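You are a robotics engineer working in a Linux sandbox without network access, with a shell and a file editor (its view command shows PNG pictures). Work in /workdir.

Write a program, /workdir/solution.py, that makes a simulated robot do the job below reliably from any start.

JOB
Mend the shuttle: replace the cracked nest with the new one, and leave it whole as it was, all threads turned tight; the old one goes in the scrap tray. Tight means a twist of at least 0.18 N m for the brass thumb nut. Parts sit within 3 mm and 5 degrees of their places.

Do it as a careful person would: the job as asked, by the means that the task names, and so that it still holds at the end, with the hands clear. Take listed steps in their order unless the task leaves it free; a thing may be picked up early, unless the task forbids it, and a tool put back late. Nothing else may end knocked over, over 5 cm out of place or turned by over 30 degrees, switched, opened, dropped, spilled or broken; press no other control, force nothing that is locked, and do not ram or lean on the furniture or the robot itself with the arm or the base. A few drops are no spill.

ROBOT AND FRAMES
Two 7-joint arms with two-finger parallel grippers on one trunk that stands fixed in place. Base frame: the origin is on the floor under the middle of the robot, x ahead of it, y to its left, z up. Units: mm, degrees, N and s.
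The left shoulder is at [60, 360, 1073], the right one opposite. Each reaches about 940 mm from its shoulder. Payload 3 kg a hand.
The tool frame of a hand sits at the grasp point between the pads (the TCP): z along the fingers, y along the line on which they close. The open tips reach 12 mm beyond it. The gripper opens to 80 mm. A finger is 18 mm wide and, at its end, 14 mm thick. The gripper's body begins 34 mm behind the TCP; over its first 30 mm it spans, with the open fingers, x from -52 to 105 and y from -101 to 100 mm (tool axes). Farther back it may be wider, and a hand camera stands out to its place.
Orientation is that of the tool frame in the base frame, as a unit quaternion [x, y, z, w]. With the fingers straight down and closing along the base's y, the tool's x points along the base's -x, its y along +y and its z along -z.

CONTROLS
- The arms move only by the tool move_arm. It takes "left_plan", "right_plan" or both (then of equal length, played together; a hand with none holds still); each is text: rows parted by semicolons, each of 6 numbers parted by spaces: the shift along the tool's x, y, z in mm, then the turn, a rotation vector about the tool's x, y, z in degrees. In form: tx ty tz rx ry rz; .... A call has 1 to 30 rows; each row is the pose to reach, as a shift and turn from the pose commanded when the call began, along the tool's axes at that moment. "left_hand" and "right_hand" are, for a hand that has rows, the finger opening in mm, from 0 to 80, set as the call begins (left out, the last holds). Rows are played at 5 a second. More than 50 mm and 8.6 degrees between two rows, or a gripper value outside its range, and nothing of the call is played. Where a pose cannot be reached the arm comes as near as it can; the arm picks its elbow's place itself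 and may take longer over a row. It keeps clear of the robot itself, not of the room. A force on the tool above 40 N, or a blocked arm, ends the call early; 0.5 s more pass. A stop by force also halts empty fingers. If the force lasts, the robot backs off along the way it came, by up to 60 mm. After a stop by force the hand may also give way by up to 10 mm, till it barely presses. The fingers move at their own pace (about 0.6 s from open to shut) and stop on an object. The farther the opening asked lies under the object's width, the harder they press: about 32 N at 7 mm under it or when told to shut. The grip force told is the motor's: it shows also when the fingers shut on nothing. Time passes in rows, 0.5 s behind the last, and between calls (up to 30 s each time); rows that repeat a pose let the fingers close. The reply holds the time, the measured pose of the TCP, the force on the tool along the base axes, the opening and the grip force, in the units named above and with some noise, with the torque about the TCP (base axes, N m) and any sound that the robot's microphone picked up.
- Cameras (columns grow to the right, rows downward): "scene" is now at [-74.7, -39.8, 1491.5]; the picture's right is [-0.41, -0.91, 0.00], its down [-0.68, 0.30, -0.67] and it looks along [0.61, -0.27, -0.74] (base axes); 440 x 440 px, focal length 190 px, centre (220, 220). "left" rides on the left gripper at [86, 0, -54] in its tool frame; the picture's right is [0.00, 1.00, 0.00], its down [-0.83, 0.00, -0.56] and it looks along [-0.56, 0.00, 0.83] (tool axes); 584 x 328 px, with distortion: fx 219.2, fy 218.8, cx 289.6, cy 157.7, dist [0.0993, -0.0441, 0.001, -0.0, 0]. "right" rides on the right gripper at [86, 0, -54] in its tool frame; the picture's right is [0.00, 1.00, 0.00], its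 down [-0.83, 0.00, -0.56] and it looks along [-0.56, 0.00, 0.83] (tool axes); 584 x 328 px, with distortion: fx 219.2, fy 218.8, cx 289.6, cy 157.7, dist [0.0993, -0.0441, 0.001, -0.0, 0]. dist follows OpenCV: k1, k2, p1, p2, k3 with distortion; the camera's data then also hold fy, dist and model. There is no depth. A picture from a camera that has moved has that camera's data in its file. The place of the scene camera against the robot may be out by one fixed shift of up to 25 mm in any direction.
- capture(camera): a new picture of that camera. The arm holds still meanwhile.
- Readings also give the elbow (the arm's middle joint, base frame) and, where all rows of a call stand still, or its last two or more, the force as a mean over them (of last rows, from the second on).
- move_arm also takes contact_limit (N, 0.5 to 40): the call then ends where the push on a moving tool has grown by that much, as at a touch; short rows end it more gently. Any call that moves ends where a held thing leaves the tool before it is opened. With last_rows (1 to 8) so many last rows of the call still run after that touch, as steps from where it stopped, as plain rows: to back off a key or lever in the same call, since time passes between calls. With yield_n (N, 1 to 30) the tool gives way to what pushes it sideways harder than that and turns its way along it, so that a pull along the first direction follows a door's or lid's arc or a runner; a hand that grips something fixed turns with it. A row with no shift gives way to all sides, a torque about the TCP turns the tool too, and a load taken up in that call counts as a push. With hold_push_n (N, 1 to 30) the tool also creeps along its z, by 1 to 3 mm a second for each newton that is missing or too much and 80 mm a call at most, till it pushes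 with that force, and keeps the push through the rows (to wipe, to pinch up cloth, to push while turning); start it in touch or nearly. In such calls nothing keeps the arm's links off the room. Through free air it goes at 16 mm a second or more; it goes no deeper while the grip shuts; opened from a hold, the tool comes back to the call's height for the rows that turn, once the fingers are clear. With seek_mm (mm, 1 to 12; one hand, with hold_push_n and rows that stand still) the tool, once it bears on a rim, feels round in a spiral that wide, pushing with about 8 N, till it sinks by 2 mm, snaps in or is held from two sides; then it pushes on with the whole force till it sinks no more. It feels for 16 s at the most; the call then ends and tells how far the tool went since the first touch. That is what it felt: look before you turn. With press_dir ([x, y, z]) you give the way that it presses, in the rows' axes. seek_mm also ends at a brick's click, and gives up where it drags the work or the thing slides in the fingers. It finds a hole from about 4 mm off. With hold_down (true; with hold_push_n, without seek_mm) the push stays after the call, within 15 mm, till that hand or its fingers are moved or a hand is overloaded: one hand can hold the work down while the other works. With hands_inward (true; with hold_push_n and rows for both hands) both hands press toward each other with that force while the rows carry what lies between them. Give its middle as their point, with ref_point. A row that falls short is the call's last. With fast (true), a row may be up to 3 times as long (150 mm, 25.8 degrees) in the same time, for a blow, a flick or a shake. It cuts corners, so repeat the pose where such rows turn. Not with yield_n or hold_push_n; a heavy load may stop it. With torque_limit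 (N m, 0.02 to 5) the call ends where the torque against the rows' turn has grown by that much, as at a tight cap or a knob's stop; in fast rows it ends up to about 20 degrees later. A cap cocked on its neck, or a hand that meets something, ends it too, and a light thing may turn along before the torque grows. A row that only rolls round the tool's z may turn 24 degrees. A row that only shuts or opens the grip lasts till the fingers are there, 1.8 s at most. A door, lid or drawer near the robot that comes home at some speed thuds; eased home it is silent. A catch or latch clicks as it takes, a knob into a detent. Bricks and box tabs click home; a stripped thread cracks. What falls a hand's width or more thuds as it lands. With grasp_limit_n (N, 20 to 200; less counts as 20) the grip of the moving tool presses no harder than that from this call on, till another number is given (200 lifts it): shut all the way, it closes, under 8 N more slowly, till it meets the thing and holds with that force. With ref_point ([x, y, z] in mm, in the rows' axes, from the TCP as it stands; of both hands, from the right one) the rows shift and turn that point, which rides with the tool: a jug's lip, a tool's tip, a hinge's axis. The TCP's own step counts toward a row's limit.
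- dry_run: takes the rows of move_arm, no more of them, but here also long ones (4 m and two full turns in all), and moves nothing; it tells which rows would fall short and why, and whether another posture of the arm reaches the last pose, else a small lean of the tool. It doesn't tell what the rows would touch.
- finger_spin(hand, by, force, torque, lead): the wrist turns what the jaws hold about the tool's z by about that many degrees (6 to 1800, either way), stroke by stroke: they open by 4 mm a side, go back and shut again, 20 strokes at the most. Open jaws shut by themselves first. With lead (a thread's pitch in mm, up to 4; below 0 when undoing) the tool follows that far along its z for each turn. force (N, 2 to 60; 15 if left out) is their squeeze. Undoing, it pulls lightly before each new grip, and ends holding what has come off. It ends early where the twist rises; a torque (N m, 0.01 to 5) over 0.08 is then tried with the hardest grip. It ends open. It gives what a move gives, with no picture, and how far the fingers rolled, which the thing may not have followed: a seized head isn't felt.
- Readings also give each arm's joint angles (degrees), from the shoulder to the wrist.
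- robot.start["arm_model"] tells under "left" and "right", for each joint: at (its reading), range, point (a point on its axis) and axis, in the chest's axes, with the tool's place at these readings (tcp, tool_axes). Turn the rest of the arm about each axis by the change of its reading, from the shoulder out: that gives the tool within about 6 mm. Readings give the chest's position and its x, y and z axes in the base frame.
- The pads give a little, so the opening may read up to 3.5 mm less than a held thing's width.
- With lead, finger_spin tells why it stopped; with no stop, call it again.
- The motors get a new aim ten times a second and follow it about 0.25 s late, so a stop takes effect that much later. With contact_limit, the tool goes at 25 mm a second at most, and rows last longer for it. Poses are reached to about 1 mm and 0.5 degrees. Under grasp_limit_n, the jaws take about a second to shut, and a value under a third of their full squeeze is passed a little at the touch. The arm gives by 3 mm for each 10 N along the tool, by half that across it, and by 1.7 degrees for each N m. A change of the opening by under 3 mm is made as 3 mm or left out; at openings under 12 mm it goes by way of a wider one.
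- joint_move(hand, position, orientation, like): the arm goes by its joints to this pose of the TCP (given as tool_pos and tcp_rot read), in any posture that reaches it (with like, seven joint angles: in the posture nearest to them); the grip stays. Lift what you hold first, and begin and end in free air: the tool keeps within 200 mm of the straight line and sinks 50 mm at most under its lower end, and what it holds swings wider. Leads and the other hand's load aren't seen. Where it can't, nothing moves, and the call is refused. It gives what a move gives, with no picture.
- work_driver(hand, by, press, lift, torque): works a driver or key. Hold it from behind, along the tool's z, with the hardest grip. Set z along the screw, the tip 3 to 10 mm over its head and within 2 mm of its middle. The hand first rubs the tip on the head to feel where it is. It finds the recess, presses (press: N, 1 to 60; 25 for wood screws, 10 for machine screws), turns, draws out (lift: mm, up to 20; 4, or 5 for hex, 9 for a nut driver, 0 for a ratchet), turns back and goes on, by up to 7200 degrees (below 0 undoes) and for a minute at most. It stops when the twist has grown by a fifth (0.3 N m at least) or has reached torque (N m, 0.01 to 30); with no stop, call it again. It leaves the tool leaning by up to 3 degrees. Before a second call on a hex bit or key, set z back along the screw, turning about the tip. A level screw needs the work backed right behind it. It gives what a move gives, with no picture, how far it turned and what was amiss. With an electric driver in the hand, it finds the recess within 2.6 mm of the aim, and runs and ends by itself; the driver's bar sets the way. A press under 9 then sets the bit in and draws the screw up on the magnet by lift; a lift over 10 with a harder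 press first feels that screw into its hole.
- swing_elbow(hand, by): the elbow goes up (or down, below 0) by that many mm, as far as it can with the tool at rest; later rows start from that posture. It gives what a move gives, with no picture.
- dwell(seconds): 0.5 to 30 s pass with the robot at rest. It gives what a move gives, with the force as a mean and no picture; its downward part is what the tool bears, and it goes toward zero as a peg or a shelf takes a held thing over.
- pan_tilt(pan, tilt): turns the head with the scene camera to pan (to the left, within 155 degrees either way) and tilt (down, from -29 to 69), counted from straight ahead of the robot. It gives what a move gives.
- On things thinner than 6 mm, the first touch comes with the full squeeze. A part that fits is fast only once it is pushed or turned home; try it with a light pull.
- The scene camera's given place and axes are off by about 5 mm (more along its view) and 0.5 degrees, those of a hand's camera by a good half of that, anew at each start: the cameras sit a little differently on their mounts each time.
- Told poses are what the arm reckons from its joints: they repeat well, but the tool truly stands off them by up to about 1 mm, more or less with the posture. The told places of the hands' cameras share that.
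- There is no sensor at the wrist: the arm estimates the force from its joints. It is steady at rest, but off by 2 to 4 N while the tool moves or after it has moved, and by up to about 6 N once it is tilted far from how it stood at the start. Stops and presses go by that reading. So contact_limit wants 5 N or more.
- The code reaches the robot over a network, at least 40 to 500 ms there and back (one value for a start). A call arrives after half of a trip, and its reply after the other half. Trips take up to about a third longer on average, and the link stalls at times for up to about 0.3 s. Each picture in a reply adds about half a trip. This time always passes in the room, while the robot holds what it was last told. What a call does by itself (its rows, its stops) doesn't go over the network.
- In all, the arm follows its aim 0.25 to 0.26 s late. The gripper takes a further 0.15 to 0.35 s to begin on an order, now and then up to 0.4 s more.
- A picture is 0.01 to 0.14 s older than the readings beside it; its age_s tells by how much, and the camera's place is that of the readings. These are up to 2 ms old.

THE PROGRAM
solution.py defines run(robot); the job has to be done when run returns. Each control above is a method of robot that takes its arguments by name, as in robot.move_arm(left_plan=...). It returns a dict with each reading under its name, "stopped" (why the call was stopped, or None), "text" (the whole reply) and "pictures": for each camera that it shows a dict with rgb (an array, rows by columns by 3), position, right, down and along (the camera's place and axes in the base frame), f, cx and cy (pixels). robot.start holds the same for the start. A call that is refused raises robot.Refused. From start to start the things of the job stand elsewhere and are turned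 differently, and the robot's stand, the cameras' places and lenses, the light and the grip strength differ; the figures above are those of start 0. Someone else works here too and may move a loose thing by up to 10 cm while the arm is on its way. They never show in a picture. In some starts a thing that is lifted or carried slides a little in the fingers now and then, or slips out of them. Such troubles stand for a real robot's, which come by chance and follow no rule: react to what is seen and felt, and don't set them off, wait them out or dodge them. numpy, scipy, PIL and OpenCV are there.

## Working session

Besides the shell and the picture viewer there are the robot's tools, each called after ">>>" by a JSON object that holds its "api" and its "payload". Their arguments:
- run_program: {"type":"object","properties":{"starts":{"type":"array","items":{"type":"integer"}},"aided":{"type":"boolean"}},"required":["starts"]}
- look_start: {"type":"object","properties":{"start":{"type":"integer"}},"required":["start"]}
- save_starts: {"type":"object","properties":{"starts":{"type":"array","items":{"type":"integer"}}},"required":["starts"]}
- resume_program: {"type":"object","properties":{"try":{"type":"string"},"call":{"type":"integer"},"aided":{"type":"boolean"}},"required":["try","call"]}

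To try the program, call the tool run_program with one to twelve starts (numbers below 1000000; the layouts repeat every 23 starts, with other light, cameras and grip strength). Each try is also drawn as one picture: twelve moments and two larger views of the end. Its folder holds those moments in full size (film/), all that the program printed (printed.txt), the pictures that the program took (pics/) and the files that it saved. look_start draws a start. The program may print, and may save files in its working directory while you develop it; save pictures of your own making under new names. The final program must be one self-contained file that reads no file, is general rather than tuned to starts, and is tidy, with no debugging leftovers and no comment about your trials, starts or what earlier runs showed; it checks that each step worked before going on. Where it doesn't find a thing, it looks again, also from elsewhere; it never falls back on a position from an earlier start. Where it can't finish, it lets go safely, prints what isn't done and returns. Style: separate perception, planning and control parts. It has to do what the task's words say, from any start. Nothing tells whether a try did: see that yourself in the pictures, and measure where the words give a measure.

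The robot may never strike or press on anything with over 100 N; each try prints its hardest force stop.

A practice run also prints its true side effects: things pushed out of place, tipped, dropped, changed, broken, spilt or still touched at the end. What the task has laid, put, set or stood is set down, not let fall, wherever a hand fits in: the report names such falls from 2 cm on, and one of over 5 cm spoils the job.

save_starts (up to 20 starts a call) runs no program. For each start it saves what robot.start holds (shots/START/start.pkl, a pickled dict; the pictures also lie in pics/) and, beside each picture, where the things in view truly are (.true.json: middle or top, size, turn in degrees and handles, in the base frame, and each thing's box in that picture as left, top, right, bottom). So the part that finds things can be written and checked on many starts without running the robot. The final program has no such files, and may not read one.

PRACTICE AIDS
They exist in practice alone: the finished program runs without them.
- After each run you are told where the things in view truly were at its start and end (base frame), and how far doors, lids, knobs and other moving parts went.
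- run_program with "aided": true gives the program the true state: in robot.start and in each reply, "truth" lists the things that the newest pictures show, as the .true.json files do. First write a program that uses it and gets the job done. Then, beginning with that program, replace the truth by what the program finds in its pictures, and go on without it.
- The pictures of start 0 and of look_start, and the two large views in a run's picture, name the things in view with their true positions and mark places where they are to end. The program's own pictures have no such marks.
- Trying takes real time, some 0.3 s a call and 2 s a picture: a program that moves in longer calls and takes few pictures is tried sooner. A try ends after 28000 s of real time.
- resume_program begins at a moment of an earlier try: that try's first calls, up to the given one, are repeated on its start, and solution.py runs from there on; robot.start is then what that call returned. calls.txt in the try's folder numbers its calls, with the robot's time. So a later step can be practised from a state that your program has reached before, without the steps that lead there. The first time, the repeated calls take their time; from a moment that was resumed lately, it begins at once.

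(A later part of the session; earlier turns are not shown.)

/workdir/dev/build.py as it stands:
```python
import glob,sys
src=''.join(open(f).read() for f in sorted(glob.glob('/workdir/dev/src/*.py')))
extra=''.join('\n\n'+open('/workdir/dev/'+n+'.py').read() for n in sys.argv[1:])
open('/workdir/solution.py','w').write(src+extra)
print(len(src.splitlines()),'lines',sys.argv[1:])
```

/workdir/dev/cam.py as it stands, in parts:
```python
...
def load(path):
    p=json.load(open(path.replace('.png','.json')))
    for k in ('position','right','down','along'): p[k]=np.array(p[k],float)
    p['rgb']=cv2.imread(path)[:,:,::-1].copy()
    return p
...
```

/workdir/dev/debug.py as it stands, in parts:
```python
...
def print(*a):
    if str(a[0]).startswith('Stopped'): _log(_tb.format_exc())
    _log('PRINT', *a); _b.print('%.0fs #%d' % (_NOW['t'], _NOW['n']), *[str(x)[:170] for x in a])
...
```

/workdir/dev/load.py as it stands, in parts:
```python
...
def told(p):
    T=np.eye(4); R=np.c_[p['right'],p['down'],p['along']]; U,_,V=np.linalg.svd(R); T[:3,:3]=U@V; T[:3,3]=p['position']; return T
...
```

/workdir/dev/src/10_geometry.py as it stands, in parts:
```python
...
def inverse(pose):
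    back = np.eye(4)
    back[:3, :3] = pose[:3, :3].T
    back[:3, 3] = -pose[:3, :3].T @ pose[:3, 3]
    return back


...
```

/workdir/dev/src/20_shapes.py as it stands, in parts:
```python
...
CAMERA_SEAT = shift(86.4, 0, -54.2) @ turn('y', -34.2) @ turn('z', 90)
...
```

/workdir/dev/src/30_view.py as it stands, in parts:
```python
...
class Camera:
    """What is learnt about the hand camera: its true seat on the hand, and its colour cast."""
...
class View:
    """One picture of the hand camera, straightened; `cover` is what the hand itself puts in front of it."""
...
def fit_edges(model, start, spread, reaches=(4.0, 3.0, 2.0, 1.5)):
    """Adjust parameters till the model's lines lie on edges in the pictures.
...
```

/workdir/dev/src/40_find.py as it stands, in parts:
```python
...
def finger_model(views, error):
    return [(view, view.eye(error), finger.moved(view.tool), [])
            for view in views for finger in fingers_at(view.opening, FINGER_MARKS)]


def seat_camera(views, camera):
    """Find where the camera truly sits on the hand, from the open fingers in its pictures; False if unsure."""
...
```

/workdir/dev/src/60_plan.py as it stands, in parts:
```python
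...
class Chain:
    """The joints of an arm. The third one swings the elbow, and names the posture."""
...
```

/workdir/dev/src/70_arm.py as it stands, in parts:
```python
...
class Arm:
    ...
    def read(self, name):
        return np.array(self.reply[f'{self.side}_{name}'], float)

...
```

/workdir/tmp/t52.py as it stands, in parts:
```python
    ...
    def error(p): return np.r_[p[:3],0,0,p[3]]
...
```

```bash
cd /workdir && cat dev/src/70_arm.py; sed -n 1,300p dev/src/80_job.py
```

```text
# =============================================================================
# Control: one arm
# =============================================================================

class Arm:
    """Moves an arm through poses in the base frame; `aim` is the pose that it was last told to hold."""

    ROWS = 20

    def __init__(self, robot, side):
        self.robot, self.side, self.reply = robot, side, robot.start
        self.aim = self.pose
        self.camera_offsets = []

    def read(self, name):
        return np.array(self.reply[f'{self.side}_{name}'], float)

    @property
    def pose(self):
        return frame(self.read('tool_pos'), Rotation.from_quat(self.read('tcp_rot')).as_matrix().T)

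    @property
    def yaw(self):
        return tool_angles(self.aim)[0]

    @property
    def width(self):
        return float(self.read('width'))

    def _call(self, control, **arguments):
        try:
            self.reply = getattr(self.robot, control)(**arguments)
        except self.robot.Refused as refusal:
            raise Trouble(f'{control} was refused: {refusal}') from refusal
        return self.reply['stopped']

    def _send(self, rows, opening, limits):
        """Play rows in one call, and work out where that leaves the aim; gives why the call stopped, if it did."""
        arguments = {f'{self.side}_plan': '; '.join(' '.join(f'{value:.3f}' for value in row) for row in rows)}
        if opening is not None:
            arguments[f'{self.side}_hand'] = float(opening)
        told = self.aim @ nudge(rows[-1])
        stopped = self._call('move_arm', **arguments, **limits)
        miss = self._row(told, self.pose)
        if stopped or 'hold_push_n' in limits:
            self.aim = self.pose
            return stopped
        strayed = np.linalg.norm(miss[:3]) > 5 or np.linalg.norm(miss[3:]) > 4
        self.aim = self.pose if strayed or 'out of reach' in self.reply['text'] else told @ nudge(0.4 * miss)
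        if strayed:
            raise Trouble('the arm fell short of its aim')
        return None

    @staticmethod
    def _row(start, pose):
        step = inverse(start) @ pose
        return np.r_[step[:3, 3], Rotation.from_matrix(step[:3, :3]).as_rotvec(degrees=True)]

    def play(self, poses, opening=None, **limits):
        """Move through the poses; gives why the arm stopped early, or None."""
        for first in range(0, len(poses), self.ROWS):
            stopped = self._send([self._row(self.aim, pose) for pose in poses[first:first + self.ROWS]],
                                 None if first else opening, limits)
            if stopped:
                return stopped
        return None

    def roll(self, degrees, pace=24.0, lead=0.0, opening=None, **limits):
        """Roll about the tool's z, clockwise seen from behind, going forward by the lead for each turn."""
        count = max(1, int(np.ceil(abs(degrees) / pace)))
        angles = np.linspace(0, degrees, count + 1)[opening is None:]
        return self._send([np.array([0, 0, lead * angle / 360, 0, 0, angle]) for angle in angles], opening, limits)

    def set_fingers(self, opening):
        return self._send([np.zeros(6)], opening, {})

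    def change_posture(self, joints):
        stopped = self._call('joint_move', hand=self.side, position=self.aim[:3, 3].tolist(), like=joints.tolist(),
                             orientation=Rotation.from_matrix(self.aim[:3, :3]).as_quat().tolist())
        if stopped:
            self.aim = self.pose
        return stopped

    def view(self, camera):
        picture = self.robot.capture(camera=self.side)['pictures'][self.side]
        tool = frame(picture['position'], [picture[axis] for axis in ('right', 'down', 'along')]) @ inverse(CAMERA_SEAT)
        self.camera_offsets.append(self.pose[:3, 3] - tool[:3, 3])
        return View(picture, shift(*np.mean(self.camera_offsets, axis=0)) @ tool, self.width, camera)


# =============================================================================
# Control: looking, picking up and setting down
# =============================================================================

HOVER = 55.0

# Tool poses from the arm's shoulder that overlook the bench, and where the idle hand waits.
LOOKOUTS = [tool_pose((580, 190, -70)), tool_pose((580, -10, -70)), tool_pose((680, 90, -120), lean=10),
            tool_pose((520, 330, -40), 25), tool_pose((460, 40, 0), lean=10)]
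WAITING = tool_pose((420, -60, -23))

# Places, counted from the shuttle, that are looked at in turn for a missing part.
SEARCH_ROUND = [(-60, 0), (-60, -160), (-40, 200), (100, -90), (100, 120)]


class Worker:
    """The right arm, with what it knows of the scene. Each skill checks its outcome and raises Trouble."""

    def __init__(self, robot):
        self.arm, self.chain = Arm(robot, 'right'), Chain(robot.start, 'right')
        self.scene = Scene()
        self.planner = Planner(self.chain, self.scene)

    # ----- moving

    def checked(self, stopped, touch_expected=False):
        """Pass on why a call stopped, unless the held part is gone or the arm met something unforeseen."""
        name = self.scene.held
        if name and (self.arm.width < 8 or 'left the tool' in (stopped or '')):
            self.scene.lose(name, self.arm.pose[:3, 3])
            raise Trouble(f'the {name} slipped out of the fingers')
        if stopped and not touch_expected:
            raise Trouble(stopped)
        return stopped

    def move(self, poses, opening=None, **limits):
        self.checked(self.arm.play(poses, opening, **limits))

    def feel(self, poses, force):
        """Move till something bears with this force; gives whether it did."""
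        return bool(self.checked(self.arm.play(poses, contact_limit=force), touch_expected=True))

    def travel(self, goal, opening=None, then=()):
        """Go to a pose by a clear route, in a posture that also suits the poses that follow."""
        self.loosen()
        corners = self.planner.route(self.arm.aim, goal, max(self.arm.width, opening or 0))
        if corners is None:
            raise Trouble('there is no clear way for the hand')
        path = []
        for a, b in itertools.pairwise(corners):
            if not np.allclose(a, b):
                path += [a] + glide(a, b, 22 if self.scene.held else 45)
        if distance(self.arm.aim, corners[0]) > 2:
            self.move(glide(self.arm.aim, corners[0], 22))
        self.follow(path[1:] + [goal], opening, then)

    def follow(self, path, opening, then):
        """Go along a path, and swing the elbow wherever the rest of it calls for that."""
        arm, room = self.arm, self.scene.room
        while path:
            posture = self.chain.posture_for(arm.read('joint angles'), arm.aim, [*path, *then], room)
            if posture is not None:
                self.checked(arm.change_posture(posture))
            part = self.chain.clear_part(arm.read('joint angles'), path, room)
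            if not part:
                raise Trouble('the arm would come too close to the wall')
            self.move(part, opening)
            path = path[len(part):]

    def line_up(self, tool, opening=None):
        """Bring the tool exactly to a pose close by."""
        for _ in range(4):
            self.move(glide(self.arm.aim, tool), opening)
            if distance(self.arm.pose, tool) < 0.4 and angle_between(self.arm.pose, tool) < 0.5:
                return

    def rise(self, height):
        start = self.arm.pose
        self.move(glide(start, above(start, height)), contact_limit=15)

    def loosen(self):
        """Open the fingers a little if they press on something that is not to be carried."""
        if not self.scene.held and self.arm.read('grasp_force') > 5:
            self.checked(self.arm.set_fingers(min(self.arm.width + PLAY, OPEN)))

    def shut(self, width, tool=None):
        """Close the fingers, at a pose close by if one is given, on something of this width."""
        self.move([self.arm.aim if tool is None else tool] * 2, 0)
        for _ in range(3):
            if self.arm.read('grasp_force') < 12 or self.arm.width > width + 2:
                self.checked(self.arm.set_fingers(0))
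        if not min(width, NUT_WIDTH) - 4 < self.arm.width < width + 2:
            raise Trouble(f'the fingers shut to {self.arm.width:.0f} mm, not on something of {width:.0f} mm')

    # ----- looking

    def glance(self):
        view = self.arm.view(self.scene.camera)
        self.scene.observe(view)
        return view

    def look(self):
        """Take a picture; no part may go missing in it."""
        missing = set(self.scene.missing)
        view = self.glance()
        for name in self.scene.missing.keys() - missing:
            raise Trouble(f'the {name} is not where it was')
        return view

    def survey(self):
        """Find the shuttle from above the bench, then measure it and map the room from closer by."""
        scene, views, seated = self.scene, [], False
        for lookout in LOOKOUTS:
            self.move(glide(self.arm.aim, shift(*self.chain.shoulder) @ lookout), OPEN)
            views.append(self.arm.view(scene.camera))
            if len(views) >= 2 and not seated:
                seated = seat_camera(views[-2:], scene.camera)
            if len(views) >= 3 and (shuttle := find_shuttle(views[-3:], AS_FOUND.values())) is not None:
                break
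        else:
            raise Trouble('the shuttle cannot be found')
        for offset, yaw in (((0, 0, 130), 0), ((-20, 10, 150), 60)):
            self.move(glide(self.arm.aim, tool_pose(shuttle[:3, 3] + offset, yaw)))
            views.append(self.arm.view(scene.camera))
        scene.set_up(views, shuttle)
        while scene.missing:
            views.append(self.hunt(next(iter(scene.missing))))
        scene.map_room(views)

    def hunt(self, name):
        """Look for a missing part, first where it was last seen and then all over the mat; gives the last view."""
        scene, examined = self.scene, []
        places = [(scene.missing[name], 150, 2)] + [(scene.shuttle.at + (x, y, 0), 200, 3) for x, y in SEARCH_ROUND]
        for place, height, sides in places:
            for tool in itertools.islice(self.planner.viewpoints(place, height), sides):
                self.travel(tool, None if scene.held else OPEN)
                view = self.glance()
                if name not in scene.missing:
                    return view
                search = scene.search(name, [view])
                hint, grade = best_of([search.anywhere(), search.anywhere(free=True)])
                if grade > POSSIBLE and sum(np.linalg.norm(hint.at - other) < 30 for other in examined) < 2:
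                    examined.append(hint.at)
                    if self.examine(name, hint.at):
                        return view
        raise Trouble(f'the {name} cannot be found')

    def examine(self, name, place):
        """Look closely from several sides at what may be a missing part; gives whether it is."""
        views = []
        for tool in itertools.islice(self.planner.viewpoints(place, 100 if name in NUTS else 130), 3):
            self.travel(tool)
            views.append(self.glance())
            if name not in self.scene.missing:
                return True
        return bool(views) and self.scene.identify(name, views, place)

    # ----- picking up

    def ways_to_bench(self, name):
        planner, near = self.planner, self.arm.aim
        return [planner.on_bench(name, near), planner.on_bench(name, near, upright=False), planner.anyhow(name, near)]

    def fetch(self, name, goals):
        """Get a part into the hand so that it can reach a goal, if need be by setting it down elsewhere first."""
        for _ in range(5):
            if not self.scene.held:
                self.pick_up(name, goals)
            if self.planner.release(name, self.scene.hold, self.arm.width, goals) is not None:
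                return
            self.set_aside()
        raise Trouble(f'the {name} cannot be taken the right way')

    def pick_up(self, name, goals=None):
        scene = self.scene
        choices = ([goals] if goals else []) + self.ways_to_bench(name)
        for attempt in range(5):
            grasp = next(filter(None, (self.planner.grasp(name, choice, self.arm.yaw) for choice in choices)), None)
            if grasp is None:
                self.push_free(name)
                continue
            hover = above(grasp.tool, HOVER)
            if attempt and distance(hover, self.arm.aim) < 15 and angle_between(hover, self.arm.aim) < 20:
                break
            self.travel(hover, grasp.opening, [grasp.tool])
            self.look()
        else:
            raise Trouble(f'the {name} does not stay in its place')

        self.move(glide(self.arm.aim, hover), grasp.opening)
        try:
            self.close_on(name, grasp)
        except Trouble:
            self.planner.failed.append(grasp.tool)
            raise
        self.rise(HOVER)
        self.look()

    def close_on(self, name, grasp):
        """Go down round a part and shut the fingers on it."""
        scene, expected = self.scene, self.scene.parts[name]
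        if self.feel(glide(above(grasp.tool, HOVER), grasp.tool), 8):
            raise Trouble(f'the hand met something on its way down to the {name}')
        self.look()
        if distance(scene.parts[name].pose, expected.pose) > 4:
            raise Trouble(f'the {name} has moved')
        self.shut(grasp.width)
        closing = grasp.tool[:3, 1]
        if self.arm.width < Thing(expected.shape, squared(grasp.tool @ grasp.hold, closing)).extent(closing) - 5:
            scene.lose(name, expected.at)
            raise Trouble(f'the {name} turned over as the fingers shut')
        scene.take(name, grasp.hold)

    def push_free(self, name):
        """Push a part that the fingers cannot get round to where there is more room, and find it there."""
        push = self.planner.push(name)
        if push is None:
            self.scene.lose(name, self.scene.parts[name].at)
            raise Trouble(f'there seems to be no room to grasp the {name}')
        start, end = push
        self.travel(above(start, HOVER), 0, push)
        self.look()
        self.move(glide(self.arm.aim, start), contact_limit=8)
        self.scene.lose(name, (self.scene.parts[name].pose + end - start)[:3, 3])
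        self.feel(glide(start, end), 15)
        self.move(glide(self.arm.aim, start, 4)[:1])
        self.rise(HOVER)
        self.hunt(name)

    # ----- setting down

    def carry_over(self, goals, height, then=lambda tool: [tool]):
        """Bring the held part over a goal and see how it sits in the fingers; gives the tool pose for letting go."""
        name = self.scene.held
        for attempt in range(5):
            tool = self.planner.release(name, self.scene.hold, self.arm.width, goals)
            if tool is None:
                raise Trouble(f'the {name} cannot be set down as it is held')
            hover = above(tool, height)
            if attempt and distance(hover, self.arm.aim) < 4 and angle_between(hover, self.arm.aim) < 4:
                return tool
            self.travel(hover, then=then(tool))
            self.look()
        raise Trouble(f'the {name} does not stay still in the fingers')

    def touch_down(self, tool):
        """Lower the held part to about this pose till it bears; gives how far above the pose that was."""
        gentle = [above(tool, z) for z in np.arange(6, -17, -1.5) if tool[2, 3] + z < self.arm.aim[2, 3]]
        if not self.feel(glide(self.arm.aim, gentle[0]) + gentle[1:], 6):
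            raise Trouble(f'nothing bears the {self.scene.held}')
        return self.arm.pose[2, 3] - tool[2, 3]

    def let_go(self, tool, mounted=False):
        self.scene.put(tool @ self.scene.hold, mounted)
        self.loosen()
        self.rise(HOVER)

    def set_down(self, goals, container=None):
        tool = self.carry_over(goals, 48)
        self.move(glide(self.arm.aim, above(tool, 48)))
        if self.touch_down(tool) > 10:
            if container:
                self.scene.lose(container, tool[:3, 3])
            raise Trouble(f'something is under the {self.scene.held}')
        self.let_go(tool)
        self.look()

    def set_aside(self):
        """Set the held part down on the mat, upright if the hold allows it."""
        name = self.scene.held
        for goals in self.ways_to_bench(name):
            if self.planner.release(name, self.scene.hold, self.arm.width, goals) is not None:
                return self.set_down(goals)
        return self.lay_down()

    def lay_down(self):
        """Lower the held part straight down onto whatever is there, and let it go."""
        start, name = self.arm.aim, self.scene.held
        depth = start[2, 3] - self.scene.room.bench
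        self.feel([above(start, -z) for z in np.arange(2, depth, 2)], 6)
        self.let_go(self.arm.pose)
        self.scene.lose(name, start[:3, 3])

    def back_off(self):
        """After trouble: let go of whatever is fast, and rise clear of the things on the bench."""
        scene, start = self.scene, self.arm.pose
        height = scene.room.bench + 80 - start[2, 3]
        if scene.held and height > 0 and self.feel([above(start, z) for z in np.arange(2, height + 2, 2)], 12):
            name = scene.held
            scene.put(self.arm.pose @ scene.hold, mounted=name in NUTS)
            if name not in NUTS or apart(scene.parts[name].pose, scene.seat(name)) > 5:
                scene.lose(name, start[:3, 3])
        self.loosen()
        if not scene.held and height > 0:
            self.rise(height)


# =============================================================================
```

```bash
cd /workdir && sed -n 301,560p dev/src/80_job.py; cat dev/debug.py
```

```text
# Control: the job
# =============================================================================

TIGHT = 0.18    # N m
TRIES = 8


class Mending(Worker):
    """Takes the steps that the state of the scene calls for, so that one that fails is simply taken again."""

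    def __init__(self, robot):
        super().__init__(robot)
        self.tight = set()
        self.inspected = False

    # ----- nuts

    def reach_nut(self, name, yaw, sweep):
        """Bring the open fingers round a nut on its stud; gives the place for the TCP."""
        def place():
            return self.scene.parts[name].at + [0, 0, RISE + 0.3]

        if np.linalg.norm(self.arm.aim[:3, 3] - place()) > 8:
            self.travel(tool_pose(place() + [0, 0, 40], yaw), NUT_WIDTH + PLAY + 5,
                        glide(tool_pose(place(), yaw), tool_pose(place(), yaw + sweep)))
            self.gauge(name, self.look())
            self.line_up(tool_pose(place() + [0, 0, 40], yaw))
            self.move([tool_pose(place(), yaw)], contact_limit=8)
        return place()

    def gauge(self, name, view):
        """How far a part on the studs is above its seat, as a view shows it."""
        height = self.scene.gauge(name, view)
        if height is None:
            self.scene.lose(name, self.scene.seat(name)[:3, 3])
            raise Trouble(f'the {name} is not on the shuttle')
        return height

    def turn_nut(self, name, place, start, end, **manner):
        """Grip a nut anew at one yaw and turn it to another; `place` follows it. Gives whether it held back."""
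        if abs(self.arm.yaw - start) > 2 or self.arm.read('grasp_force') > 5:
            self.checked(self.arm.roll(self.arm.yaw - start, opening=NUT_WIDTH + PLAY))
        self.shut(NUT_WIDTH, tool_pose(place, start))
        self.centre(place)
        stopped = self.checked(self.arm.roll(start - end, lead=PITCH, **manner), 'torque_limit' in manner)
        self.centre(place)
        place[2] = self.scene.screw(name, start - self.arm.yaw) + RISE + 0.3
        return bool(stopped)

    def centre(self, place):
        """The jaws pull the hand onto the nut's axis along the line on which they close."""
        closing = self.arm.pose[:2, 1]
        place[:2] += closing * ((self.arm.pose[:2, 3] - place[:2]) @ closing)

    @staticmethod
    def strokes(sweep):
        """More strokes of this many degrees than the whole thread needs."""
        return int((THREAD + 3) / PITCH * 360 / sweep)

    def comes_free(self):
        """Pull lightly at the held nut."""
        start = self.arm.pose
        fast = self.feel([above(start, z) for z in range(1, 9)], 6)
        if fast:
            self.move([start])
        return not fast

    def unscrew(self, name):
        scene = self.scene
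        low, high = self.planner.stroke(name)
        place = self.reach_nut(name, low, high - low)
        for _ in range(self.strokes(high - low)):
            self.turn_nut(name, place, low, high)
            nut = scene.parts[name].pose
            if nut[2, 3] - scene.seat(name)[2, 3] > THREAD - 1.5:
                scene.take(name, shift(z=RISE) @ turn('y', 180))
                if self.comes_free():
                    self.rise(10)
                    self.look()
                    return self.set_aside()
                scene.put(nut, mounted=True)
        raise Trouble(f'the {name} does not come off')

    def park(self, name):
        if not self.scene.held:
            self.pick_up(name)
        self.set_aside()

    def start_thread(self, name):
        scene, goals = self.scene, self.planner.on_thread(name)
        low, high = self.planner.stroke(name)

        def stroke(tool):
            return [spun(tool, -angle, (tool @ scene.hold)[:3, 3]) for angle in range(8, high - low + 1, 8)]

        self.fetch(name, goals)
        for attempt in range(3):
            tool = self.carry_over(goals, 12, stroke)
            self.line_up(above(tool, 10))
            self.touch_down(tool)
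            if attempt:
                self.seek()
            self.move(stroke(self.arm.aim), hold_push_n=5)
            if not self.comes_free():
                scene.put(above(scene.seat(name), THREAD), mounted=True)
                scene.screw(name, high - low)
                return
        raise Trouble(f'the {name} does not take the thread')

    def seek(self):
        """Feel round for the studs' holes."""
        self.checked(self.arm.play([self.arm.aim] * 2, hold_push_n=8, seek_mm=4), touch_expected=True)

    def tighten(self, name):
        scene = self.scene
        low, high = self.planner.stroke(name)
        place = self.reach_nut(name, high, low - high)
        for _ in range(self.strokes(high - low)):
            held_back = self.turn_nut(name, place, high, low, torque_limit=0.3)
            down = scene.parts[name].at[2] - scene.seat(name)[2, 3] < 0.1
            if (held_back or down) and self.nip_up(name, place, low, high):
                break
        else:
            raise Trouble(f'the {name} does not get tight')
        self.loosen()
        self.rise(45)
        if self.gauge(name, self.glance()) > 2:
            raise Trouble(f'the {name} is tight but not down on the nest')
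        self.tight.add(name)

    def nip_up(self, name, place, low, high):
        """Turn a nut on till the pads slide on it, then try it slowly; gives whether it twice bore the twist asked."""
        start = min(high, (low + high) / 2 + 48)
        for _ in range(2):
            self.turn_nut(name, place, start, max(low, start - 96), torque_limit=3 * TIGHT)
            if not self.turn_nut(name, place, start, start - 12, pace=1.5, torque_limit=1.15 * TIGHT):
                return False
        return True

    # ----- nests

    def scrap(self, name):
        self.fetch(name, self.planner.in_tray)
        self.set_down(self.planner.in_tray, container='tray')
        if not self.scene.in_tray(name):
            raise Trouble(f'the {name} is not in the tray')

    def fit(self, name):
        self.fetch(name, self.planner.on_studs)
        for height in (26, 8):
            tool = self.carry_over(self.planner.on_studs, STUD_TOP - PLATE_TOP + height)
        self.line_up(above(tool, STUD_TOP - PLATE_TOP + 6))
        if self.touch_down(tool) > 2.5:
            self.seek()
            if self.touch_down(above(self.arm.aim, tool[2, 3] - self.arm.aim[2, 3])) > 2.5:
                raise Trouble(f'the {name} does not go down over the studs')
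        self.let_go(tool, mounted=True)
        if self.gauge(name, self.glance()) > 2:
            self.scene.lose(name, tool[:3, 3])
            raise Trouble(f'the {name} is not down on the plate')

    # ----- the whole

    def inspect(self, _):
        """A last look at the tray and at the shuttle."""
        for place, height in ((self.scene.parts['tray'].at, 150), (self.scene.seat('new nest')[:3, 3], 120)):
            for tool in itertools.islice(self.planner.viewpoints(place, height), 1):
                self.travel(tool, OPEN)
            view = self.look()
        for name in ('new nest', *NUTS):
            if self.gauge(name, view) > 2:
                self.tight.discard(name)
        self.inspected = True

    def due_steps(self):
        """The steps that can be taken now, each with the part that it is about, the most pressing first."""
        scene = self.scene
        nuts = sorted((nut for nut in NUTS if nut not in scene.missing), key=lambda nut: nut != scene.held)
        yield from ((self.hunt, name) for name in scene.missing)
        if 'new nest' not in scene.mounted:
            for nut in nuts:
                if nut in scene.mounted:
                    yield self.unscrew, nut
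                elif nut == scene.held or scene.in_the_way(nut):
                    yield self.park, nut
            if scene.mounted & set(NUTS):
                return
        if not scene.in_tray('old nest') and not {'old nest', 'tray'} & set(scene.missing):
            yield self.scrap, 'old nest'
        if 'new nest' in scene.mounted:
            yield from ((self.tighten if nut in scene.mounted else self.start_thread, nut)
                        for nut in sorted(nuts, key=lambda nut: nut not in scene.mounted) if nut not in self.tight)
        elif 'old nest' not in scene.mounted and 'new nest' not in scene.missing:
            yield self.fit, 'new nest'
        if not self.inspected and not self.undone():
            yield self.inspect, None

    def work(self):
        """Take the due steps; one that keeps failing waits till another one has worked."""
        self.survey()
        failures = collections.Counter()
        for _ in range(100):
            steps = [due for due in self.due_steps() if failures[due] < TRIES]
            if not steps:
                return
            (step, name), reply = steps[0], self.arm.reply
            try:
                regrip = failures[step, name] in range(2, TRIES, 2)
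                if self.scene.held and step != self.hunt and (self.scene.held != name or regrip):
                    self.set_aside()
                step(name)
                if step != self.hunt:
                    failures.clear()
            except Trouble as trouble:
                print(f'Trouble: {trouble}')
                idle = self.arm.reply is reply and not self.scene.held
                failures[step, name] += TRIES // 2 if idle or step == self.hunt else 1
                with contextlib.suppress(Trouble):
                    self.back_off()

    def withdraw(self):
        """Set down what is still held, and take the hand away."""
        if self.scene.room:
            for put_away in (self.set_aside, self.set_aside, self.lay_down):
                with contextlib.suppress(Trouble):
                    self.back_off()
                    if self.scene.held:
                        put_away()
            self.travel(shift(*self.chain.shoulder) @ LOOKOUTS[0], OPEN)

    def undone(self):
        done = {'the old nest is not in the scrap tray': self.scene.in_tray('old nest'),
                'the new nest is not on the shuttle': 'new nest' in self.scene.mounted,
                **{f'the {nut} is not tight on the new nest': nut in self.tight for nut in NUTS}}
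        return [text for text, is_done in done.items() if not is_done]


def clear_left_arm(robot):
    arm = Arm(robot, 'left')
    arm.play(glide(arm.aim, shift(*Chain(robot.start, 'left').shoulder) @ WAITING))


def run(robot):
    job = Mending(robot)
    for stage in (functools.partial(clear_left_arm, robot), job.work, job.withdraw):
        try:
            stage()
        except Exception as trouble:    # whatever went wrong, the hand still has to let go and withdraw
            print(f'Stopped: {trouble}')
    undone = job.undone()
    print('Not done: ' + '; '.join(undone) if undone else 'The shuttle is mended.')
# ---------------------------------------------------------------- practice logging (not part of the final program)
import pickle as _pickle, time as _time, traceback as _tb, builtins as _b
_LOG, _SHOTS, _NOW = [], [], {'t': 0.0, 'n': 0, 'truth': None}
np.set_printoptions(precision=1, suppress=True, linewidth=250)
def _log(*a): _LOG.append('%6.1f #%d ' % (_NOW['t'], _NOW['n']) + ' '.join(map(str, a)))
def print(*a):
    if str(a[0]).startswith('Stopped'): _log(_tb.format_exc())
    _log('PRINT', *a); _b.print('%.0fs #%d' % (_NOW['t'], _NOW['n']), *[str(x)[:170] for x in a])
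def _p(pose): return '%s %s' % (pose[:3, 3], tool_angles(pose))
def _t(pose): return '%s h%.1f t%.1f' % (pose[:3, 3], heading(pose[:, 0]), tilt_of(pose))
class _Robot:
    def __init__(s, r): s._r, s.start, s.Refused = r, r.start, r.Refused
    def __getattr__(s, name):
        def call(**kw):
            try: rep = getattr(s._r, name)(**kw)
            except s.Refused as e:
                _log('REFUSED', name, e); raise
            _NOW['n'] += 1; _NOW['t'] = rep.get('time', _NOW['t'])
            if rep.get('truth'): _NOW['truth'] = rep['truth']
            if name != 'capture':
                k = {a: (b.count(';') + 1 if a.endswith('plan') else b) for a, b in kw.items() if a not in ('position', 'orientation', 'like', 'hand')}
                skip = ('left_', 'right_', 'chest', 'head pan', 'time', 'right joints', 'left joints')
                extra = ' | '.join(l for l in rep['text'].split('\n') if not l.startswith(skip))
                P = frame(rep['right_tool_pos'], Rotation.from_quat(rep['right_tcp_rot']).as_matrix().T)
                _log('  ', name[:5], ' '.join('%s=%s' % (a.replace('right_', ''), round(b, 2)) for a, b in k.items()), '->', _p(P), 'w', rep['right_width'], 'g', rep['right_grasp_force'],
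                     'F', rep['right_contact_force'], 'Tz', rep['right_torque'][2], 'j3,4', rep['right_joint angles'][2:4], 'ey', rep['right_elbow'][1], extra[:160])
            return rep
        return call
def _wrap(cls, name, show=None, before=False):
    f = getattr(cls, name)
    def g(self, *a, **k):
        if before: _log(name.upper(), *[x for x in a if isinstance(x, (str, int, float))])
        t0 = _time.process_time(); r = f(self, *a, **k)
        if show: _log('   .', name, show(self, r, *a), '(%.1fs)' % (_time.process_time() - t0))
        return r
    g.__name__ = name
    setattr(cls, name, g)
def _sight(self, r, *a): return '%s %.2f %s' % (self.kind.colour, r.grade, r.thing and _t(r.thing.pose))
for _n in ('survey', 'hunt', 'examine', 'pick_up', 'push_free', 'set_down', 'set_aside', 'lay_down', 'back_off'): _wrap(Worker, _n, before=True)
for _n in ('unscrew', 'park', 'start_thread', 'tighten', 'nip_up', 'scrap', 'fit', 'inspect', 'withdraw', 'seek'): _wrap(Mending, _n, before=True)
_wrap(Worker, 'touch_down', lambda s, r, *a: '%.1f' % r)
_wrap(Scene, 'gauge', lambda s, r, *a: '%s %s' % (a[0], r if r is None else round(r, 1)))
_wrap(Scene, 'identify', lambda s, r, *a: '%s %s' % (a[0], r and _t(s.parts[a[0]].pose)))
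_wrap(Planner, 'grasp', lambda s, r, *a: r and '%s %s off %s op %d' % (a[0], _p(r.tool), r.hold[:3, 3], r.opening))
_wrap(Search, 'anywhere', _sight)
_wrap(Search, 'in_hand', lambda s, r, *a: '%.2f %s axis %s' % (r.grade, (inverse(s.views[-1].tool) @ r.thing.pose)[:3, 3], (inverse(s.views[-1].tool) @ r.thing.pose)[:3, 2] * 57.3))
_GR = []
_refine, _anywhere = Search.refine, Search.anywhere
def _refine2(self, pose, free=False):
    r = _refine(self, pose, free)
    if not getattr(self, 'inner', False): _GR.append('%s %.2f' % (self.kind.colour, r.grade))
    return r
def _anywhere2(self, *a, **k):
    self.inner = True
    try: return _anywhere(self, *a, **k)
    finally: self.inner = False
Search.refine, Search.anywhere = _refine2, _anywhere2
_fit_shuttle = fit_shuttle
def fit_shuttle(views, pose, *a, **k):
    r = _fit_shuttle(views, pose, *a, **k)
    if len(views) == 1: _GR.append('shuttle %.2f %s' % (r[1], _t(r[0])))
    return r
def _snap(s, view):
    _SHOTS.append(dict(n=_NOW['n'], tool=view.tool, opening=view.opening, error=s.camera.error, cast=s.camera.cast, shuttle=s.shuttle.pose,
                       parts={n: t.pose for n, t in s.parts.items()}, mounted=set(s.mounted), held=s.held, hold=s.hold, missing=dict(s.missing)))
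    out = ', '.join(_GR); _GR.clear()
    if _NOW['truth']:
        names = {'tray': 'scrap tray', 'old nest': 'cracked nest', 'new nest': 'new nest'}
        est = {n: t.pose for n, t in s.parts.items()}
        if s.held: est[s.held] = view.tool @ s.hold
        for n, pose in est.items():
            c = carry(pose, [0, 0, 20 if n == 'tray' else -3 if n in NUTS else 0])
            tr = [np.array(t['centre']) for t in _NOW['truth'] if t['name'] == names.get(n, 'brass thumb nut') and 'centre' in t]
            if tr:
                e = min((c - t for t in tr), key=np.linalg.norm)
                if np.abs(e).max() > 1.3 and (n not in NUTS or len(tr) == 2 or np.abs(e).max() < 30): out += ' ERR %s %s' % (n, e)
    return out
_wrap(Scene, 'observe', lambda s, r, view: _snap(s, view))
_wrap(Scene, 'set_up', lambda s, r, views, _: _snap(s, views[-1]) + ' ' + _t(s.shuttle.pose) + ' ' + str({n: _t(t.pose) for n, t in s.parts.items()}))
_init = Mending.__init__
def _init2(self, robot): _init(self, robot); _NOW['job'] = self
Mending.__init__ = _init2
_run = run
def run(robot):
    try: _run(_Robot(robot))
    except Exception:
        _b.print(_tb.format_exc()); _log(_tb.format_exc())
    finally:
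        open('log.txt', 'w').write('\n'.join(_LOG) + '\n')
        room = _NOW['job'].scene.room
        room = room and {k: (v.astype(np.float16) if k == 'gaps' else v) for k, v in room.__dict__.items() if k != 'grid'}
        _pickle.dump(dict(shots=_SHOTS, room=room, start={k: v for k, v in robot.start.items() if k != 'pictures'}), open('shots.pkl', 'wb'))
```

```bash
cd /workdir && cat tmp/t52.py | head -30; cat > tmp/t60.py <<'EOF'
exec(open('/workdir/tmp/t52.py').read().split("if __name__")[0])
SEAT0=CAMERA_SEAT.copy()
rows=[]
for f in sorted(glob.glob('/workdir/shots/1???/start.pkl')):
    s=pickle.load(open(f,'rb')); p=s['pictures']['right']; n=int(f.split('/')[-2])
    cam=Camera(); v=View(p,told(p)@inverse(SEAT0),80.0,cam)
    ok=seat_camera([v],cam)
    rgb=np.asarray(p['rgb'],np.float32)
    g=rgb.mean(2)
    mat=v.colours['mat']
    noise=np.median(np.abs((g-cv2.medianBlur(g,3))[mat])) if mat.any() else -1
    noise2=np.std((g-cv2.GaussianBlur(g,(0,0),1.5))[cv2.erode(mat.astype(np.uint8),np.ones((9,9),np.uint8))>0]) if mat.sum()>2000 else -1
    gs=cv2.GaussianBlur(g,(0,0),0.7); gl=cv2.GaussianBlur(g,(0,0),2.5)
    def mag(a): return np.hypot(cv2.Sobel(a,cv2.CV_32F,1,0),cv2.Sobel(a,cv2.CV_32F,0,1))
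    sharp=np.percentile(mag(gs),99.5)/np.percentile(mag(gl),99.5)
    cast=cam.cast if cam.cast is not None else [np.nan]*2
    ch=Chain(s,'right')
    rows.append([n,ok,*cam.error[[0,1,2,5]],np.median(g[mat]) if mat.any() else -1,np.percentile(g,99),(rgb.max(2)>=250).mean(),mat.mean(),noise2,sharp,*cast,p['f'],*ch.shoulder,p['dist'][0]])
np.save('/workdir/tmp/ext.npy',np.array(rows,float))
EOF
time python tmp/t60.py
```

```text
exec(open('/workdir/dev/shot.py').read())
def first_views(run,cam):
    fs=sorted(glob.glob(f'/workdir/runs/{run}/pics/*_right.json'))[1:6]
    vs=[]
    for f in fs:
        j=json.load(open(f)); j['rgb']=cv2.imread(f[:-5]+'.png')[:,:,::-1]
        tool=frame(j['position'],[j[a] for a in ('right','down','along')])@inverse(CAMERA_SEAT)
        vs.append(View(j,tool,80.0,cam))
    return vs
if __name__=='__main__':
  for run in sys.argv[1:]:
    cam=Camera(); vs=first_views(run,cam)
    d=pickle.load(open(f'/workdir/runs/{run}/shots.pkl','rb')); print(run,'used',d['shots'][0]['error'])
    def error(p): return np.r_[p[:3],0,0,p[3]]
    fits=[fit_edges(lambda p: finger_model(vs[:2], error(p)), [x, y, z, 0], [3, 3, 4, 0.3], (5, 3, 2)) for x in (-2.5, 0, 2.5) for y in (-2.5, 0, 2.5) for z in (-5, -1, 3)]
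    for p,s in sorted(fits,key=lambda f:-f[1])[:12]: print('  ',p,round(s,3))
real	0m25.142s
user	0m25.093s
sys	0m0.676s
```

```bash
cd /workdir && cat > tmp/t61.py <<'EOF'
import numpy as np
np.set_printoptions(precision=2,suppress=True,linewidth=200)
a=np.load('/workdir/tmp/ext.npy')
names='n ok ex ey ez erot matlevel p99 sat matshare noise sharp cast0 cast1 f shx shy shz k1'.split()
for i,nm in enumerate(names[1:],1):
    o=np.argsort(a[:,i])
    print('%-9s'%nm,'med %.2f'%np.nanmedian(a[:,i]),' low',[(int(a[k,0]),round(a[k,i],2)) for k in o[:3]],' high',[(int(a[k,0]),round(a[k,i],2)) for k in o[-3:]])
EOF
python tmp/t61.py | sed 's/np.float64//g'
```

```text
ok        med 1.00  low [(1166, (0.0)), (1012, (1.0)), (1014, (1.0))]  high [(1236, (1.0)), (1237, (1.0)), (1238, (1.0))]
ex        med 0.25  low [(1225, (-5.31)), (1044, (-5.24)), (1224, (-4.33))]  high [(1188, (3.45)), (1050, (3.73)), (1049, (4.71))]
ey        med 0.27  low [(1204, (-3.85)), (1143, (-3.75)), (1122, (-3.0))]  high [(1213, (4.05)), (1072, (4.18)), (1230, (4.2))]
ez        med 0.14  low [(1071, (-7.79)), (1027, (-7.12)), (1077, (-7.0))]  high [(1213, (7.1)), (1165, (9.12)), (1232, (9.6))]
erot      med -0.02  low [(1085, (-0.43)), (1044, (-0.39)), (1212, (-0.35))]  high [(1188, (0.28)), (1143, (0.31)), (1098, (0.42))]
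matlevel  med 129.50  low [(1213, (94.67)), (1165, (95.0)), (1030, (100.0))]  high [(1185, (185.67)), (1161, (194.0)), (1048, (197.0))]
p99       med 211.17  low [(1111, (163.0)), (1030, (163.33)), (1178, (167.0))]  high [(1048, (255.0)), (1131, (255.0)), (1161, (255.0))]
sat       med 0.00  low [(1013, (0.0)), (1018, (0.0)), (1017, (0.0))]  high [(1131, (0.11)), (1161, (0.12)), (1048, (0.16))]
matshare  med 0.16  low [(1235, (0.12)), (1120, (0.12)), (1159, (0.12))]  high [(1129, (0.23)), (1130, (0.23)), (1131, (0.24))]
noise     med 2.88  low [(1030, (1.5)), (1127, (1.68)), (1230, (1.77))]  high [(1067, (4.79)), (1063, (5.86)), (1235, (6.15))]
sharp     med 2.38  low [(1212, (1.92)), (1030, (1.94)), (1140, (1.98))]  high [(1235, (2.73)), (1071, (2.73)), (1053, (2.74))]
cast0     med 0.06  low [(1015, (-0.06)), (1130, (-0.04)), (1188, (-0.04))]  high [(1152, (0.15)), (1047, (0.16)), (1097, (0.19))]
cast1     med 0.13  low [(1069, (0.04)), (1138, (0.05)), (1024, (0.05))]  high [(1136, (0.22)), (1047, (0.23)), (1019, (0.25))]
f         med 219.20  low [(1012, (219.2)), (1013, (219.2)), (1014, (219.2))]  high [(1236, (219.2)), (1237, (219.2)), (1238, (219.2))]
shx       med 60.00  low [(1234, (59.7)), (1192, (59.7)), (1021, (59.8))]  high [(1228, (60.2)), (1219, (60.3)), (1197, (60.3))]
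shy       med -360.00  low [(1063, (-360.3)), (1025, (-360.2)), (1041, (-360.2))]  high [(1183, (-359.8)), (1233, (-359.8)), (1232, (-359.8))]
shz       med 1073.00  low [(1038, (1072.8)), (1046, (1072.8)), (1029, (1072.8))]  high [(1212, (1073.2)), (1162, (1073.2)), (1179, (1073.3))]
k1        med 0.10  low [(1012, (0.1)), (1013, (0.1)), (1014, (0.1))]  high [(1236, (0.1)), (1237, (0.1)), (1238, (0.1))]
```

```bash
cd /workdir && cat > tmp/t62.py <<'EOF'
exec(open('/workdir/tmp/t52.py').read().split("if __name__")[0])
SEAT0=CAMERA_SEAT.copy()
ims=[]
for n in map(int,sys.argv[1:]):
    s=pickle.load(open(f'/workdir/shots/{n}/start.pkl','rb')); p=s['pictures']['right']
    cam=Camera(); v=View(p,told(p)@inverse(SEAT0),80.0,cam)
    ok=seat_camera([v],cam)
    share=fit_edges(lambda p: finger_model([v],np.r_[p[:3],0,0,p[3]]),cam.error[[0,1,2,5]],[3,3,4,.3],(5,3,2))[1]
    print(n,ok,cam.error,round(share,2))
    im=np.ascontiguousarray(np.asarray(p['rgb'])[:,:,::-1]); cv2.putText(im,str(n),(10,25),0,0.8,(0,0,255),2); ims.append(im)
while len(ims)%2: ims.append(ims[0]*0)
cv2.imwrite('/workdir/tmp/m0.png',np.vstack([np.hstack(ims[i:i+2]) for i in range(0,len(ims),2)]))
EOF
python tmp/t62.py 1166 1048 1213 1030 1235 1047; python dev/build.py debug
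```

```text
1166 False [ 2.32  1.4  -6.63  0.    0.    0.23] 0.8
1048 True [-1.58 -1.38  3.68  0.    0.   -0.04] 0.96
1213 True [ 1.09  4.05  7.1   0.    0.   -0.27] 0.86
1030 True [-3.64  0.28  2.37  0.    0.    0.08] 0.91
1235 True [ 0.54  2.17  4.8   0.    0.   -0.21] 0.95
1047 True [ 0.19 -2.02  4.48  0.    0.   -0.01] 0.93
2051 lines ['debug']
```

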